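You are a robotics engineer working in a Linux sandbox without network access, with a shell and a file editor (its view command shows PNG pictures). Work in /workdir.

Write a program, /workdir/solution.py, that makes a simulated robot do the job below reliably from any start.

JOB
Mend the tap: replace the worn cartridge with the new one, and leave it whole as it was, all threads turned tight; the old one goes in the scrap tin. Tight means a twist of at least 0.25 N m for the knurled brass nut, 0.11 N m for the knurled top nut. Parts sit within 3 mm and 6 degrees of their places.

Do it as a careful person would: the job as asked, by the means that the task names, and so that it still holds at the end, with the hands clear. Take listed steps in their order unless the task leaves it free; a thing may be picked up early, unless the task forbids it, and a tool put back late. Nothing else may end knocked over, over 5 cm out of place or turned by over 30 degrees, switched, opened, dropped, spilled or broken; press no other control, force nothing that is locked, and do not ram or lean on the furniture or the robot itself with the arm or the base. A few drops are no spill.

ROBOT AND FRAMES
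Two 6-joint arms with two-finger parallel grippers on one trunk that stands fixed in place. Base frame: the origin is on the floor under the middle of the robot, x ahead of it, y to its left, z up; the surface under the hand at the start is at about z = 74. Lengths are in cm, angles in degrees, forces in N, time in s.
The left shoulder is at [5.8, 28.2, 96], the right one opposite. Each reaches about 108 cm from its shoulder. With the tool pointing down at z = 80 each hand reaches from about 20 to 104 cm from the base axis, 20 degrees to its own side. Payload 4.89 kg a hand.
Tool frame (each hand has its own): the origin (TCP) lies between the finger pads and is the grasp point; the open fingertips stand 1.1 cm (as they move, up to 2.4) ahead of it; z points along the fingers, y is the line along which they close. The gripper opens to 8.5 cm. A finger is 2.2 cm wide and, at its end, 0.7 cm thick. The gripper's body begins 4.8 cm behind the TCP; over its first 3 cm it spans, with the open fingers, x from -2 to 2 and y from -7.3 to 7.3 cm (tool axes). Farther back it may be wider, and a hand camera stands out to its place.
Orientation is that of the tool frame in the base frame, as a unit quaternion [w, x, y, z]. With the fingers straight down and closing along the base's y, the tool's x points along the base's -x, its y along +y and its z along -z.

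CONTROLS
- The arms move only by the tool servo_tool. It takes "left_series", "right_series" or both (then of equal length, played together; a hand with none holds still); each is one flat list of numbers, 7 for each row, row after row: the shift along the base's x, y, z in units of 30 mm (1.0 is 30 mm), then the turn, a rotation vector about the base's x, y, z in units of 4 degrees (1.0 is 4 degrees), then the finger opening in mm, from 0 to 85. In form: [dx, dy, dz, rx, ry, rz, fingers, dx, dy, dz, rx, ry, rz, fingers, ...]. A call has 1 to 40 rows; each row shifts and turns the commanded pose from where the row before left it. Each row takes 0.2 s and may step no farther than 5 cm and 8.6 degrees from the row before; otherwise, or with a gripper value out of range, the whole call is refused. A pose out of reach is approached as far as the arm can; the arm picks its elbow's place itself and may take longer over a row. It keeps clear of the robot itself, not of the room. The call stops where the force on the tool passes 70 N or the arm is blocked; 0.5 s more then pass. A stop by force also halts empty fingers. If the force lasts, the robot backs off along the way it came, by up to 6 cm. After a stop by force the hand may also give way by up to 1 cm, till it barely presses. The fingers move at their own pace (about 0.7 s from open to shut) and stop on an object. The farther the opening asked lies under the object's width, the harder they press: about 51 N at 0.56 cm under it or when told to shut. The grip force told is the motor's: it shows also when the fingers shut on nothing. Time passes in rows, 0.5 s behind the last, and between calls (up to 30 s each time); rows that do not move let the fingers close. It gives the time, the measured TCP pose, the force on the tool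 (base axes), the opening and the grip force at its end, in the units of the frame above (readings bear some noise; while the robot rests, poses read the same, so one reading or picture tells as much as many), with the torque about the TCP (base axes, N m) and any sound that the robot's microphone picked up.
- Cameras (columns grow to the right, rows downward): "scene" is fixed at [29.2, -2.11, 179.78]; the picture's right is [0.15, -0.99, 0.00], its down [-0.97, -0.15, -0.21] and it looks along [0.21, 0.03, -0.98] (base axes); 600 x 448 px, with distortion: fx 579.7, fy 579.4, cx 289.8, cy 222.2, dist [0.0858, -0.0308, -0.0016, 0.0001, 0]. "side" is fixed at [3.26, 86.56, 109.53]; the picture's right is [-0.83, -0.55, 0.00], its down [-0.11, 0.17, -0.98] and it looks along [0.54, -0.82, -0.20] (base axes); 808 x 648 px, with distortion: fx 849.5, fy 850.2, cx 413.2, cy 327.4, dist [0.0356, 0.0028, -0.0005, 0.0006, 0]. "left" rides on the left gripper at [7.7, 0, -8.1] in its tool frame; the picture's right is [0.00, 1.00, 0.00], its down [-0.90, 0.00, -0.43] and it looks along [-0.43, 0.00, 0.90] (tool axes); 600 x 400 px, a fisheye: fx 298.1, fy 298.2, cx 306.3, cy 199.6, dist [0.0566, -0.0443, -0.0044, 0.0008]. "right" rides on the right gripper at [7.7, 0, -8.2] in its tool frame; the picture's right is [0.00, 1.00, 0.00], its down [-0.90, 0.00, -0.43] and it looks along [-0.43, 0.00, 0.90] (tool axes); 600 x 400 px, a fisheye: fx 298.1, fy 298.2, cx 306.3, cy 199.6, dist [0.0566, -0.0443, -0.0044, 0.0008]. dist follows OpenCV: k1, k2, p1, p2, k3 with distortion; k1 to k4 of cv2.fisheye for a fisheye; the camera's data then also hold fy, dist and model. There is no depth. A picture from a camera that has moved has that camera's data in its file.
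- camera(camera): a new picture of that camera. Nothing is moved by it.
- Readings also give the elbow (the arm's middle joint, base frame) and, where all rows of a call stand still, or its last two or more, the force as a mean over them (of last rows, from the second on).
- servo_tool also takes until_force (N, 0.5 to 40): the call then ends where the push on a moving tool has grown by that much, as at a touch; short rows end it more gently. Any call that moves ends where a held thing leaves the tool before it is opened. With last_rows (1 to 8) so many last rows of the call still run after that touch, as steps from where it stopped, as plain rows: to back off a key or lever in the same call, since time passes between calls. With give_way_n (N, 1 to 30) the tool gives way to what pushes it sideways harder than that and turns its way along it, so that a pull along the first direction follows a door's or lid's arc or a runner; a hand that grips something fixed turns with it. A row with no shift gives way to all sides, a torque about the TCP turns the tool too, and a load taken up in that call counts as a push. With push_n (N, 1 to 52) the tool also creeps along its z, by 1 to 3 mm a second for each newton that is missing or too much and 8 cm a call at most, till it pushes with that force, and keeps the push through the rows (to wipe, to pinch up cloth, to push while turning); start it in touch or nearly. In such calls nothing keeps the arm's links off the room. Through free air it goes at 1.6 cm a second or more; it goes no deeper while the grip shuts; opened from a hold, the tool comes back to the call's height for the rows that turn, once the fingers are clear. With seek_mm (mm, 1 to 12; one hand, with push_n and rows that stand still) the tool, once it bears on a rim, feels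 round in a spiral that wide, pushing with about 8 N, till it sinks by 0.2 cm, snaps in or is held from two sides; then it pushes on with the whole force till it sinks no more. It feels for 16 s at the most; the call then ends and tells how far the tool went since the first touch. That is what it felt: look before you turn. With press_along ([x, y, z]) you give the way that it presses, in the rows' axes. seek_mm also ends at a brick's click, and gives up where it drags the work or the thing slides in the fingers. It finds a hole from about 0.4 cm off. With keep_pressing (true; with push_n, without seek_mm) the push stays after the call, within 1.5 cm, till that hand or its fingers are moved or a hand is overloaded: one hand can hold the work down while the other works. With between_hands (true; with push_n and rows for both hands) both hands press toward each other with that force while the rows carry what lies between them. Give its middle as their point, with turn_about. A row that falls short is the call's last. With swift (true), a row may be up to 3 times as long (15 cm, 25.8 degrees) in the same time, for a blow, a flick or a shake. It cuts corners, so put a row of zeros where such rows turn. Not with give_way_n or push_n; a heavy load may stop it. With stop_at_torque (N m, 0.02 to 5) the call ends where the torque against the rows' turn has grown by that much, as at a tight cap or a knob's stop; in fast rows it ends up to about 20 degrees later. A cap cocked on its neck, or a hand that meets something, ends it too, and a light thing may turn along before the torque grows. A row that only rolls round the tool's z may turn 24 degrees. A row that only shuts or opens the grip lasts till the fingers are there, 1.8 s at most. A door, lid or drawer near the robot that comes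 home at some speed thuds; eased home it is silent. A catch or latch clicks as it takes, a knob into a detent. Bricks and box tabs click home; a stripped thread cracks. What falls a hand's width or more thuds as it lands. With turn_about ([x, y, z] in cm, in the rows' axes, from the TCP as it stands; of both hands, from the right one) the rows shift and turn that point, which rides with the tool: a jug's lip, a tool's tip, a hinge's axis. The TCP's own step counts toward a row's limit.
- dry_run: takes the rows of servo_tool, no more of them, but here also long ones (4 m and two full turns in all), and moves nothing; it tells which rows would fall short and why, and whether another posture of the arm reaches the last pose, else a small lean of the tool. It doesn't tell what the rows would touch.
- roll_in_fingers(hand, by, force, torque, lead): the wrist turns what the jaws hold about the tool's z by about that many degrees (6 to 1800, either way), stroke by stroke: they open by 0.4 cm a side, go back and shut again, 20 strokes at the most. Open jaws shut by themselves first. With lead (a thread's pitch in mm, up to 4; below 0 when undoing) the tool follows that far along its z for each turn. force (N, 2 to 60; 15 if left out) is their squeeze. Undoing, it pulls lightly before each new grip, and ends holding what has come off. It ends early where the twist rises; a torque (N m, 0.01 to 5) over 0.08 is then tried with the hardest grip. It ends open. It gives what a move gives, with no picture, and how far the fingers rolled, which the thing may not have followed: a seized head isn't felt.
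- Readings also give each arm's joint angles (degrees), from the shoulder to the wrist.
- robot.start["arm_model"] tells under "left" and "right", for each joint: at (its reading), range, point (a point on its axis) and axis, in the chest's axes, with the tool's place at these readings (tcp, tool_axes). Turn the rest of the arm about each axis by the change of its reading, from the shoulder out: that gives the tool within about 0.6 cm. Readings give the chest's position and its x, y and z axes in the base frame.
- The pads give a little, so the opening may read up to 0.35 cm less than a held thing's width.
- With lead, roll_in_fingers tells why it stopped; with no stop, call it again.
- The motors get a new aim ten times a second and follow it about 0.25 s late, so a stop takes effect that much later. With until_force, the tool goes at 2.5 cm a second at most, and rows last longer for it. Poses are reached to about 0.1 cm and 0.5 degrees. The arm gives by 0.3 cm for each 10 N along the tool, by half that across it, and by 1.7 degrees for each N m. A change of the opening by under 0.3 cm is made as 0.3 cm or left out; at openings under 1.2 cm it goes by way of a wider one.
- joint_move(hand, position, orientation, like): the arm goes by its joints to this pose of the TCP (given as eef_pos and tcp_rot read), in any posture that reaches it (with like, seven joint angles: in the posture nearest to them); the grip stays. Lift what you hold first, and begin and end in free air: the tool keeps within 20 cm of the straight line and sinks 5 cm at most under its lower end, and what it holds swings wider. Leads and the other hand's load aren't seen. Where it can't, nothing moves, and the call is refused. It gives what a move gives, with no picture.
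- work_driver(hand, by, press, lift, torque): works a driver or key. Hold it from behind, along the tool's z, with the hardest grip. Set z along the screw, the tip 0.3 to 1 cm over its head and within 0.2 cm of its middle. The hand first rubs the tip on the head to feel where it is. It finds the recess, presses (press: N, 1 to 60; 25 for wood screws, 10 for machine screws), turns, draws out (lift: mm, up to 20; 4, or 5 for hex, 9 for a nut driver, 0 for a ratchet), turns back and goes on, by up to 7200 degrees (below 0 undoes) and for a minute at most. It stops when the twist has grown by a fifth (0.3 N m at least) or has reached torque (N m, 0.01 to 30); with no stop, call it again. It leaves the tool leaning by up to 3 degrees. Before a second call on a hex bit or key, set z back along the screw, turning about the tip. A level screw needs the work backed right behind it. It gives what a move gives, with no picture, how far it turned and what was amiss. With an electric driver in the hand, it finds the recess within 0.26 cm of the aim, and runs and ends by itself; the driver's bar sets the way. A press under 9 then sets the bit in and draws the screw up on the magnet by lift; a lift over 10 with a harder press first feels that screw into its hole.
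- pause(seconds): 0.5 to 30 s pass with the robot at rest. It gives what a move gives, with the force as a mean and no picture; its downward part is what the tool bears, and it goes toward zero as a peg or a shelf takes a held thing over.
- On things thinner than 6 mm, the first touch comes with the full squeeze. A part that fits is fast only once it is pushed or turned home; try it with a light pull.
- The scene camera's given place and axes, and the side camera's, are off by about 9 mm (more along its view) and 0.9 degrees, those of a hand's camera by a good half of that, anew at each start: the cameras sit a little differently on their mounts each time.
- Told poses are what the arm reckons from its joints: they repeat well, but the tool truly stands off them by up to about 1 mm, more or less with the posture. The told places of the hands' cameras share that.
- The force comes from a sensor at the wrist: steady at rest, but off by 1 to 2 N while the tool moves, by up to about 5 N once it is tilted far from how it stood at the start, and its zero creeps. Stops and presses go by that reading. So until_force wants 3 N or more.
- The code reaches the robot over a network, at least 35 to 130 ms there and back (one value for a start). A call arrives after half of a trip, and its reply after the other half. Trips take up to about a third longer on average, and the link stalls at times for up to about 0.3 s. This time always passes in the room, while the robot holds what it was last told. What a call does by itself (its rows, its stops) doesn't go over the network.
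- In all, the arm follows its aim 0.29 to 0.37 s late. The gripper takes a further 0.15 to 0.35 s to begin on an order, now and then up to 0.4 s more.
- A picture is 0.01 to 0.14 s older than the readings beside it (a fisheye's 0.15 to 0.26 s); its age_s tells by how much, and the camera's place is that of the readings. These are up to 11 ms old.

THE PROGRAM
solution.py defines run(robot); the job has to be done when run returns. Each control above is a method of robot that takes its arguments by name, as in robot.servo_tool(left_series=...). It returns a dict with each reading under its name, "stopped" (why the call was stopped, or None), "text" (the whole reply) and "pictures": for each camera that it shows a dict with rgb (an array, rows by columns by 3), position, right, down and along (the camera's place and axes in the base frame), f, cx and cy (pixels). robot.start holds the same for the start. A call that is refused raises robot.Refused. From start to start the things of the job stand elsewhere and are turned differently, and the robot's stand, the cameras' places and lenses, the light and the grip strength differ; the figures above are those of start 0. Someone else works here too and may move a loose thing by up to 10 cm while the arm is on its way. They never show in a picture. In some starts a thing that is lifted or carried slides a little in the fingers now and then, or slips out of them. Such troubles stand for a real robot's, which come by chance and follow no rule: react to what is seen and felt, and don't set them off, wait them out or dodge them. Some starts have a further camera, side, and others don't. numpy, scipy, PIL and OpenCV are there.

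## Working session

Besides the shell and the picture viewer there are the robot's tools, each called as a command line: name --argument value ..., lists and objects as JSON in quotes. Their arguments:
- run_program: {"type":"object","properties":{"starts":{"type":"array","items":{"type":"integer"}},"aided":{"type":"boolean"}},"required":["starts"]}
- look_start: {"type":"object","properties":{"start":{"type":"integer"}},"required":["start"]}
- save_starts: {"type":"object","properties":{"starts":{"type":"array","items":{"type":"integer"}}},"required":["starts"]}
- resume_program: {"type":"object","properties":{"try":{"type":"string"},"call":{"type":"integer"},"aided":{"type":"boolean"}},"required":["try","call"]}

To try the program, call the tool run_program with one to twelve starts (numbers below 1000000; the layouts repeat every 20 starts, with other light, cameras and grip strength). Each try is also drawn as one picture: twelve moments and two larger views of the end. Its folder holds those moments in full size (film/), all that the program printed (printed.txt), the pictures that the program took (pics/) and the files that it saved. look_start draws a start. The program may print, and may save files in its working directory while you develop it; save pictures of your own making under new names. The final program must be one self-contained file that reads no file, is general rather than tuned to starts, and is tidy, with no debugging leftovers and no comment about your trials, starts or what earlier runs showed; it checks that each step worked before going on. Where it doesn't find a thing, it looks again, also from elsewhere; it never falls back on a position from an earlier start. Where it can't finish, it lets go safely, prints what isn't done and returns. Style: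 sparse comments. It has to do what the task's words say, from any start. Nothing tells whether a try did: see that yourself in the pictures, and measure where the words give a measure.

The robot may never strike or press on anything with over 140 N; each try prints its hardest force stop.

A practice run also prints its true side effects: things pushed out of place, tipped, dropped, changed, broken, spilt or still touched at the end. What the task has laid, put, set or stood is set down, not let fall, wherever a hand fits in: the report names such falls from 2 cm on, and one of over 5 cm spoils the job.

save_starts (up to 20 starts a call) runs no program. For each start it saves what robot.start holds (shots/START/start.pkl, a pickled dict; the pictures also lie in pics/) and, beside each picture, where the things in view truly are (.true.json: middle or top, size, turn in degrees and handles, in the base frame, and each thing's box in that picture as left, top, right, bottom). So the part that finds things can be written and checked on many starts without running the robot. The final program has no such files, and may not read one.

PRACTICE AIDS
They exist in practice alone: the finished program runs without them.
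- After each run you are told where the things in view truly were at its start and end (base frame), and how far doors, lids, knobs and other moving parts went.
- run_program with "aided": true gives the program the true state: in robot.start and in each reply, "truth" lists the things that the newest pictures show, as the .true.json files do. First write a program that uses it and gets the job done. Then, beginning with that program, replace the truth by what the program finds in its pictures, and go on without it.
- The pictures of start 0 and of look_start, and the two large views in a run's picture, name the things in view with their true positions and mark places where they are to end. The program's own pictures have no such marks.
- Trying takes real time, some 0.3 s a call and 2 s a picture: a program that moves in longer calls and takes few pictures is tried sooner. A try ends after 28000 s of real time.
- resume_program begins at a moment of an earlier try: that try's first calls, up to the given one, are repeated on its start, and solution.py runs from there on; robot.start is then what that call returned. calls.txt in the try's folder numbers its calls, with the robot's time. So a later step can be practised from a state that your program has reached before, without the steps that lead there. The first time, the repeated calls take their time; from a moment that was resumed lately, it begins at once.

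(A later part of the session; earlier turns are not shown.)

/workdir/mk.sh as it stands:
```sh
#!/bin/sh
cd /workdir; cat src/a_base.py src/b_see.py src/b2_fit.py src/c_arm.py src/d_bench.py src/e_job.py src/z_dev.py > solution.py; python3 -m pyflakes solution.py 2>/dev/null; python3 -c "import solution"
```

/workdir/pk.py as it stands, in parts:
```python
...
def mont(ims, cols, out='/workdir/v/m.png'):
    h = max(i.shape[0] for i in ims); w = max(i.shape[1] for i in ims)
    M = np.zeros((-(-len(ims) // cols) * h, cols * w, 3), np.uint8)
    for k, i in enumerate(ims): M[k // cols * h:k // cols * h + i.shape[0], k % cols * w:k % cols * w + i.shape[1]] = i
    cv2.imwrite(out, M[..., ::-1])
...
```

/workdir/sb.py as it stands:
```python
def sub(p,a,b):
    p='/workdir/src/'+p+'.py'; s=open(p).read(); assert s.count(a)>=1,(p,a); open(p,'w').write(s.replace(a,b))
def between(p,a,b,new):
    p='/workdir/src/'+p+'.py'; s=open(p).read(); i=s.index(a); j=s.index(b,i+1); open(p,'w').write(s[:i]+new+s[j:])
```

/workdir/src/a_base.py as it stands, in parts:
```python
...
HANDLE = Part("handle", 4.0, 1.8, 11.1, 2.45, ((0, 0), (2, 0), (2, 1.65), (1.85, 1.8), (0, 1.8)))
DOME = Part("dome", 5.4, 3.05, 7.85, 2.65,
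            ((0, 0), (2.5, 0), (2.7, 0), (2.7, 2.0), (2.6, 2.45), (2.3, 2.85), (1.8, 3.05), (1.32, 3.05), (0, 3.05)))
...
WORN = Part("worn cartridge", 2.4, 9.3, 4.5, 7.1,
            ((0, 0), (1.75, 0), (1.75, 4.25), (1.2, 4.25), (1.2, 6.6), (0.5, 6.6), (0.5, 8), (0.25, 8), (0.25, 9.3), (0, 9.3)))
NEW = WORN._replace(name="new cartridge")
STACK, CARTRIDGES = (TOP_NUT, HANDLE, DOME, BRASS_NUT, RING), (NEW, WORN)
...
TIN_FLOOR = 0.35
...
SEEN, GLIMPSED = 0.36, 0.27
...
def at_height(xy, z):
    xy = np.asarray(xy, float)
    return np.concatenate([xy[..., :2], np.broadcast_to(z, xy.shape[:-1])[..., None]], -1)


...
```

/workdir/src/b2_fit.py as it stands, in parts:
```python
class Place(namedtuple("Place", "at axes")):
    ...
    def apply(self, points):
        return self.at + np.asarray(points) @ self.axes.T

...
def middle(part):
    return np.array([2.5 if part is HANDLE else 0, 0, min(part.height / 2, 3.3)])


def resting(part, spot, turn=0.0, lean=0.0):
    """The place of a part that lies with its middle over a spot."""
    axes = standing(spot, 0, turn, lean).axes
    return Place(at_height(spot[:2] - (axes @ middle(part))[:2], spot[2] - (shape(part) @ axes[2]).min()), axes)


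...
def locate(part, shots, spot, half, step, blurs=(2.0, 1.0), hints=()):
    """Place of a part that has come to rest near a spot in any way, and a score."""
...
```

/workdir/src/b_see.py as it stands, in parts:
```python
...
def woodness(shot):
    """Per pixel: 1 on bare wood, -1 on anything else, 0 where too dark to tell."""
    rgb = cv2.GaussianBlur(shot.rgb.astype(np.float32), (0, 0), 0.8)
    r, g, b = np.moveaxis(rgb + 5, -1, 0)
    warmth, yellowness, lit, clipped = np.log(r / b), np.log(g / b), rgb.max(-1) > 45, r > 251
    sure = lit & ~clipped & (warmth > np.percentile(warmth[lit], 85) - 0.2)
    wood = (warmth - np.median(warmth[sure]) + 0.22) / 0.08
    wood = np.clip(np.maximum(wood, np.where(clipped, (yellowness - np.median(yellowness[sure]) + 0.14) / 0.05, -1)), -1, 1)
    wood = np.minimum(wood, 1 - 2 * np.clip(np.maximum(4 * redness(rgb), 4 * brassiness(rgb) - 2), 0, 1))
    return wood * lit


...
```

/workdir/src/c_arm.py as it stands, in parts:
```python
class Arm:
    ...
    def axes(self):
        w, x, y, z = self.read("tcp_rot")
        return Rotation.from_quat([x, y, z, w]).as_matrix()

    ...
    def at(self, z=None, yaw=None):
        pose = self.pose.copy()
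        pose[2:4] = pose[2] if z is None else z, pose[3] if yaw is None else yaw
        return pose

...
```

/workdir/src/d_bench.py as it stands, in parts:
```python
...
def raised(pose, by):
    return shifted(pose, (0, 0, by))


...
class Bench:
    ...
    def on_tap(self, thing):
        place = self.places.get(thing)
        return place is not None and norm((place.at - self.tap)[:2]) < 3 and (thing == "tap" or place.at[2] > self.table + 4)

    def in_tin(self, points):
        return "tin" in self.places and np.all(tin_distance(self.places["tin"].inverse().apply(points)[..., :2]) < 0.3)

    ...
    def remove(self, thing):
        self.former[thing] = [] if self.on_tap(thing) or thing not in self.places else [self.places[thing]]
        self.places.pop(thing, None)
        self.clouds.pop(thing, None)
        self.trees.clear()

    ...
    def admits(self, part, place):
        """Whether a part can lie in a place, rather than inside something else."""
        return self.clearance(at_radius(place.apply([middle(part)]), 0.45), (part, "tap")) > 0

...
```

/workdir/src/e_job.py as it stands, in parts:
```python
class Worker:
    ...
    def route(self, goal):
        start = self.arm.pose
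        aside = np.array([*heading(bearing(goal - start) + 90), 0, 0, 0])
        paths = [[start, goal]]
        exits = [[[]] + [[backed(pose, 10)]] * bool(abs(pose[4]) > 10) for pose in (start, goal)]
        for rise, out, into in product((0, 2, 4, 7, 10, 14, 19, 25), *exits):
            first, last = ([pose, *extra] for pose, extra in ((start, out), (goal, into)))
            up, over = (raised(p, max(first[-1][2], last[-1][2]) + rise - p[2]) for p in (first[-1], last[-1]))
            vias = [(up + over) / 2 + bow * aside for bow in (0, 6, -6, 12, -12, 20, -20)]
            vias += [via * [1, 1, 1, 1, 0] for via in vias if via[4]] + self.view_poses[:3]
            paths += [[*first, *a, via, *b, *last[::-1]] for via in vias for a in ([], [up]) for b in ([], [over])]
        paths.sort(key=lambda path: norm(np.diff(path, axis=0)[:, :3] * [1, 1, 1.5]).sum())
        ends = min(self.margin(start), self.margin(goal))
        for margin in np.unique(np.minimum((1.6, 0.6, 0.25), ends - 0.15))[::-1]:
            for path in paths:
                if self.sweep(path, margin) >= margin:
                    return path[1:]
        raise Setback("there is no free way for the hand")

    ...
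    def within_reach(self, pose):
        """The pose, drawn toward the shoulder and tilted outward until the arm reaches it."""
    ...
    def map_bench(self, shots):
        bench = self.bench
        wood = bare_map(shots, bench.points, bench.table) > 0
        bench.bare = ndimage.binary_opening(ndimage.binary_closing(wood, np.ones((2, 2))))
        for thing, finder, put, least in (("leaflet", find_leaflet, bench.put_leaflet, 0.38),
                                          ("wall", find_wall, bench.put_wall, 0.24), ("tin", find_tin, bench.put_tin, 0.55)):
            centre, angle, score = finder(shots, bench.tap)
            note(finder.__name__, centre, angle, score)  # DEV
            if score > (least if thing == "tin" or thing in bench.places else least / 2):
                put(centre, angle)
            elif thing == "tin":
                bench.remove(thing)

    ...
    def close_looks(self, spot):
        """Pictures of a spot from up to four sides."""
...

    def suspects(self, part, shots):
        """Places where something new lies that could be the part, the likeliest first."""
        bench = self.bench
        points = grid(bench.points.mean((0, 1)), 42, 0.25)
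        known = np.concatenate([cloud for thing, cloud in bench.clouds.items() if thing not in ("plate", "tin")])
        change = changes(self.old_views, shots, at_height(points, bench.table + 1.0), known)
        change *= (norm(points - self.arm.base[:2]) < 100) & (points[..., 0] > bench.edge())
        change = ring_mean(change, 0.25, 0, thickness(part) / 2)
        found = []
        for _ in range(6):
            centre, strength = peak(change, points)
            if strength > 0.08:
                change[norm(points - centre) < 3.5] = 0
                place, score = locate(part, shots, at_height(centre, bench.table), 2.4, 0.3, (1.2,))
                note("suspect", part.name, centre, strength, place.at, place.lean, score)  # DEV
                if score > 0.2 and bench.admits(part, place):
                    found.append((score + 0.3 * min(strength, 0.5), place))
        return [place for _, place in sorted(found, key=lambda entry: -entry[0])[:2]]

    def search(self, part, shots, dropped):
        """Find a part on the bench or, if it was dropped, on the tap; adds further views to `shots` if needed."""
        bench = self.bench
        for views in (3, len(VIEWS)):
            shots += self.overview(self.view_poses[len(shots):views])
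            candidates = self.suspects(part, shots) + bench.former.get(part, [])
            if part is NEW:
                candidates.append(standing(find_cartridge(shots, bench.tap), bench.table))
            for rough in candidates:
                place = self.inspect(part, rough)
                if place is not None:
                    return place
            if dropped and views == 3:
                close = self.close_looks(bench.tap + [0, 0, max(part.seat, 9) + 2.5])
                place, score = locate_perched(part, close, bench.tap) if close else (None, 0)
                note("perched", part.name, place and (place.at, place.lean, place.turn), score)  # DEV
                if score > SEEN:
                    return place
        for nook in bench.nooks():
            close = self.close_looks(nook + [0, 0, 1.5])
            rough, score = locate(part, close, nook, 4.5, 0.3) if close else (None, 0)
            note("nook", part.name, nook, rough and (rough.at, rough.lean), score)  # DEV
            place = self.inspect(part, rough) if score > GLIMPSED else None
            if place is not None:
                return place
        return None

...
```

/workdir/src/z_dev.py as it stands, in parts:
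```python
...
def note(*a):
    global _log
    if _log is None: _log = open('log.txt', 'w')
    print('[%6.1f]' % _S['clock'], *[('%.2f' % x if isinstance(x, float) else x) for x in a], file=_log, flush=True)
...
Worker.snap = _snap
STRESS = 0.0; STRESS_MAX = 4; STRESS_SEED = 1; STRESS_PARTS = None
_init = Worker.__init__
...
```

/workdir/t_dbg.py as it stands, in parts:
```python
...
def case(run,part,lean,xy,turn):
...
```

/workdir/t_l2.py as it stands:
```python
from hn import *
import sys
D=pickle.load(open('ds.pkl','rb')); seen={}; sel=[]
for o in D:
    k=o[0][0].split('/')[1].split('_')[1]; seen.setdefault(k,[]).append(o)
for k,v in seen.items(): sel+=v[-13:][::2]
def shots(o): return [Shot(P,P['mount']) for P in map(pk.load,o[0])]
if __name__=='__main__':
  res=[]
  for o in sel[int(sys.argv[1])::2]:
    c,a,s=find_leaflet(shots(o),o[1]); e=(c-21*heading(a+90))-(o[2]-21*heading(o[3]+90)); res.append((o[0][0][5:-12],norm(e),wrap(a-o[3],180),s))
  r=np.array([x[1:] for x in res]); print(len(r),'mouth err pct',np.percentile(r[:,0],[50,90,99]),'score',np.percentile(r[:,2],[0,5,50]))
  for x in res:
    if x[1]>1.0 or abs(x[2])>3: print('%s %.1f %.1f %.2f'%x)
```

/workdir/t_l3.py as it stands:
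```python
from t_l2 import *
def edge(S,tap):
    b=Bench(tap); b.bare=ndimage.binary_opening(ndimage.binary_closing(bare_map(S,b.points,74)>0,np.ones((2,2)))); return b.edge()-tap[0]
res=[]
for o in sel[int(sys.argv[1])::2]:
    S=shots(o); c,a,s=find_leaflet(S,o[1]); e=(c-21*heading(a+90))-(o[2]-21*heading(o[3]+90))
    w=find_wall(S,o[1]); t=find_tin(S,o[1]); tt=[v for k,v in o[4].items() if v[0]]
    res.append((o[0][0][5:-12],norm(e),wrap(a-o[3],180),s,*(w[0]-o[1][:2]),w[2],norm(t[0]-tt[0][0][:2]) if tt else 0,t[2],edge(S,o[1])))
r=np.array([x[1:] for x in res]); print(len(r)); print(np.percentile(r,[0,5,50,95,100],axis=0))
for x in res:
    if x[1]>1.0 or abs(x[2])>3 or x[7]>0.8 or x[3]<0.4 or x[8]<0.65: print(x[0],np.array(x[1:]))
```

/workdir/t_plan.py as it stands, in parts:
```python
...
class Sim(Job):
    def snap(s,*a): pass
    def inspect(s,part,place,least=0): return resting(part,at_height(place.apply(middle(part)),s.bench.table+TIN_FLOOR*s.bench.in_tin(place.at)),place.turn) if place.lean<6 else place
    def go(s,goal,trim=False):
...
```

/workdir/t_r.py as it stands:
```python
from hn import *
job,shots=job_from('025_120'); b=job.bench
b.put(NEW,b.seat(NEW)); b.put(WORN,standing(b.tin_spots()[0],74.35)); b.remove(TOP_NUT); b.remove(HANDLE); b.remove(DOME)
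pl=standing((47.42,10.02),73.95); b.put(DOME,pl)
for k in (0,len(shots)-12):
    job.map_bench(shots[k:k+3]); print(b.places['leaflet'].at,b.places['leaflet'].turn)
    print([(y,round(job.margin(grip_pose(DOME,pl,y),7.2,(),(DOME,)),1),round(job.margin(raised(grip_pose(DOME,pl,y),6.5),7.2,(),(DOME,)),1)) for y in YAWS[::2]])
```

View /workdir/v/m.png

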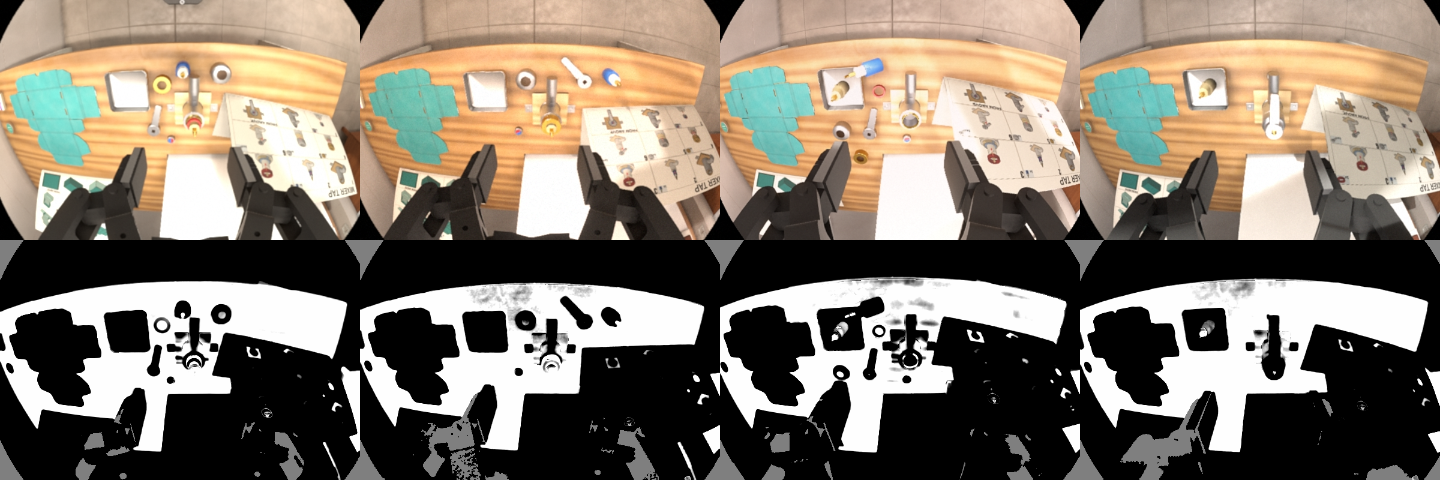

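```bash
cd /workdir; python - <<'E'
from sb import *
sub('b_see','+ 0.22) / 0.08','+ 0.27) / 0.08'); sub('b_see','+ 0.14) / 0.05','+ 0.16) / 0.05')
sub('e_job','bench.put_tin, 0.55)','bench.put_tin, 0.45)')
E
./mk.sh; (python t_l3.py 0 > o0.txt & python t_l3.py 1 > o1.txt; wait); cat o0.txt o1.txt | head -24
```

```text
109
[[  0.05  -0.5    0.46  29.    13.     0.29   0.     0.72 -19.5 ]
 [  0.12  -0.25   0.48  29.    13.5    0.32   0.     0.78 -18.5 ]
 [  0.33   0.25   0.58  29.5   13.5    0.42   0.     0.94 -18.  ]
 [  0.55   0.5    0.65  29.5   13.5    0.49   0.25   0.97 -18.  ]
 [  0.76   0.75   0.79  30.    14.     0.51   0.35   0.98 -18.  ]]
108
[[  0.05  -0.5    0.46  29.    13.     0.29   0.     0.7  -19.  ]
 [  0.1   -0.5    0.48  29.    13.5    0.32   0.     0.74 -18.5 ]
 [  0.33   0.25   0.58  29.5   13.5    0.42   0.     0.94 -18.  ]
 [  0.55   0.5    0.7   29.5   13.5    0.5    0.25   0.97 -18.  ]
 [  0.61   0.75   0.79  30.    14.     0.51   0.25   0.98 -18.  ]]
```

```bash
cd /workdir; cat > ed6.py <<'E'
from sb import *
sub('b_see','+ 0.27) / 0.08','+ 0.25) / 0.08'); sub('b_see','+ 0.16) / 0.05','+ 0.15) / 0.05')
between('e_job','    def inspect(','    def suspects','''    def inspect(self, part, rough, least=SEEN):
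        """Exact place of a part that lies near the given one, or None."""
        bench = self.bench
        spot = at_height(rough.apply(middle(part)), bench.table)
        shots = self.close_looks(spot + [0, 0, 1.5])
        spot[2] += TIN_FLOOR * bench.in_tin(spot)
        place, score = locate(part, shots, spot, 1.8, 0.2, hints=[rough]) if shots else (None, 0)
        note("inspect", part.name, spot, place and (place.at, place.axes[:, 2], place.turn), score)  # DEV
        if score < least - 0.04 * (part in CARTRIDGES) or not bench.admits(part, place):
            return None
        if place.lean > 6:
            return place
        floor = spot[2] if place.at[2] < spot[2] + 0.6 else place.at[2]
        last = place if part is HANDLE else bench.places.get(part, bench.former.get(part, place))
        return resting(part, at_height(place.apply(middle(part)), floor), last.turn)

''')
sub('d_bench','''        self.former[thing] = [] if self.on_tap(thing) or thing not in self.places else [self.places[thing]]
''','''        if thing in self.places and not self.on_tap(thing):
            self.former[thing] = self.places[thing]
''')
sub('e_job','candidates = self.suspects(part, shots) + bench.former.get(part, [])','candidates = self.suspects(part, shots) + [bench.former[part]] if part in bench.former else self.suspects(part, shots)')
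sub('e_job','''            candidates = self.suspects(part, shots) + [bench.former[part]] if part in bench.former else self.suspects(part, shots)
''','''            candidates = self.suspects(part, shots)
            if part in bench.former:
                candidates.append(bench.former[part])
''')
sub('z_dev','STRESS = 0.0; STRESS_MAX = 4; STRESS_SEED = 1','STRESS = 0.018; STRESS_MAX = 3; STRESS_SEED = 2')
E
python ed6.py; ./mk.sh; (timeout 280 python t_plan.py 10 3 > o0.txt 2>&1 &  timeout 280 python t_plan.py 11 3 > o1.txt 2>&1; wait); cat o0.txt o1.txt | grep -c ' ok '; cat o0.txt o1.txt | grep -v ' ok ' | cut -c1-150
```

```text
45
017_0 pressure ring lean 0 [ 0.7 13.9] -42 [] the hand cannot get at the pressure ring 1s
018_4 handle lean 0 [-1.1 11.7] 100 [] the hand cannot get at the handle 1s
019_10 dome lean 180 [ 6.5 13. ] -156 ['drag', 'drag', 'rearrange90', 'set down', 'rearrange0'] there is no free way for the hand 33s
018_13 handle lean 180 [ 2.6 16.1] -119 [] the hand cannot get at the handle 1s
018_13 worn cartridge lean 90 [7.3 9.9] 145 ['drag', 'drag', 'drag', 'drag', 'drag', 'drag', 'drag', 'drag'] the hand cannot get at the worn cartridge
019_17 top nut lean 90 [ 0.8 15.9] -171 [] the hand cannot get at the top nut 0s
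019_3 top nut lean 180 [ 5.1 11.7] -91 [] the hand cannot get at the top nut 1s
019_3 new cartridge lean 90 [ 6.3 14.2] 101 [] the hand cannot get at the new cartridge 1s
017_5 handle lean 180 [ 4.8 19. ] -131 [] the hand cannot get at the handle 1s
017_5 worn cartridge lean 90 [11.9  7.3] 66 ['drag', 'drag', 'drag', 'drag', 'drag', 'drag', 'drag', 'drag'] the hand cannot get at the worn cartridge
017_9 handle lean 180 [9.  4.2] -170 ['rearrangeNone'] there is no free way for the hand 3s
017_9 new cartridge lean 90 [8.5 1.4] 130 ['drag', 'drag', 'drag', 'drag', 'drag', 'drag', 'drag', 'drag'] the hand cannot get at the new cartridge 14
```

```bash
cd /workdir; python - <<'E'
from sb import *
sub('e_job','''            up, over = (raised(p, max(first[-1][2], last[-1][2]) + rise - p[2]) for p in (first[-1], last[-1]))
''','''            top = max(first[-1][2], last[-1][2]) + rise
            up, over = (self.within_reach(raised(pose, top - pose[2])) for pose in (first[-1], last[-1]))
''')
E
./mk.sh; python t_r.py >/dev/null; cat > t_dbg2.py <<'E'
from t_dbg import *
pk.mont([case('017_9',HANDLE,180,(9,4.2),-170+180),case('019_10',DOME,180,(6.5,13),0),case('017_9',NEW,90,(8.5,1.4),130),case('017_5',WORN,90,(11.9,7.3),66)],4)
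E
timeout 550 python t_dbg2.py
```

```text
017_9 handle [83.  8. 74.] [array([9., 4.]), array([-6., 34.]), array([-8., 14.]), array([-6., 34.]), array([-8., 14.]), array([-6., 34.])] [59, 54, 0]
the hand cannot get at the dome
019_10 dome [73. 13. 74.] [array([ 6., 13.])] [0, 0, 0]
the hand cannot get at the new cartridge
017_9 new cartridge [83.  8. 74.] [array([8., 1.])] [0, 0, 0]
the hand cannot get at the worn cartridge
017_5 worn cartridge [83.  8. 74.] [array([12.,  7.])] [0, 0, 0]
```

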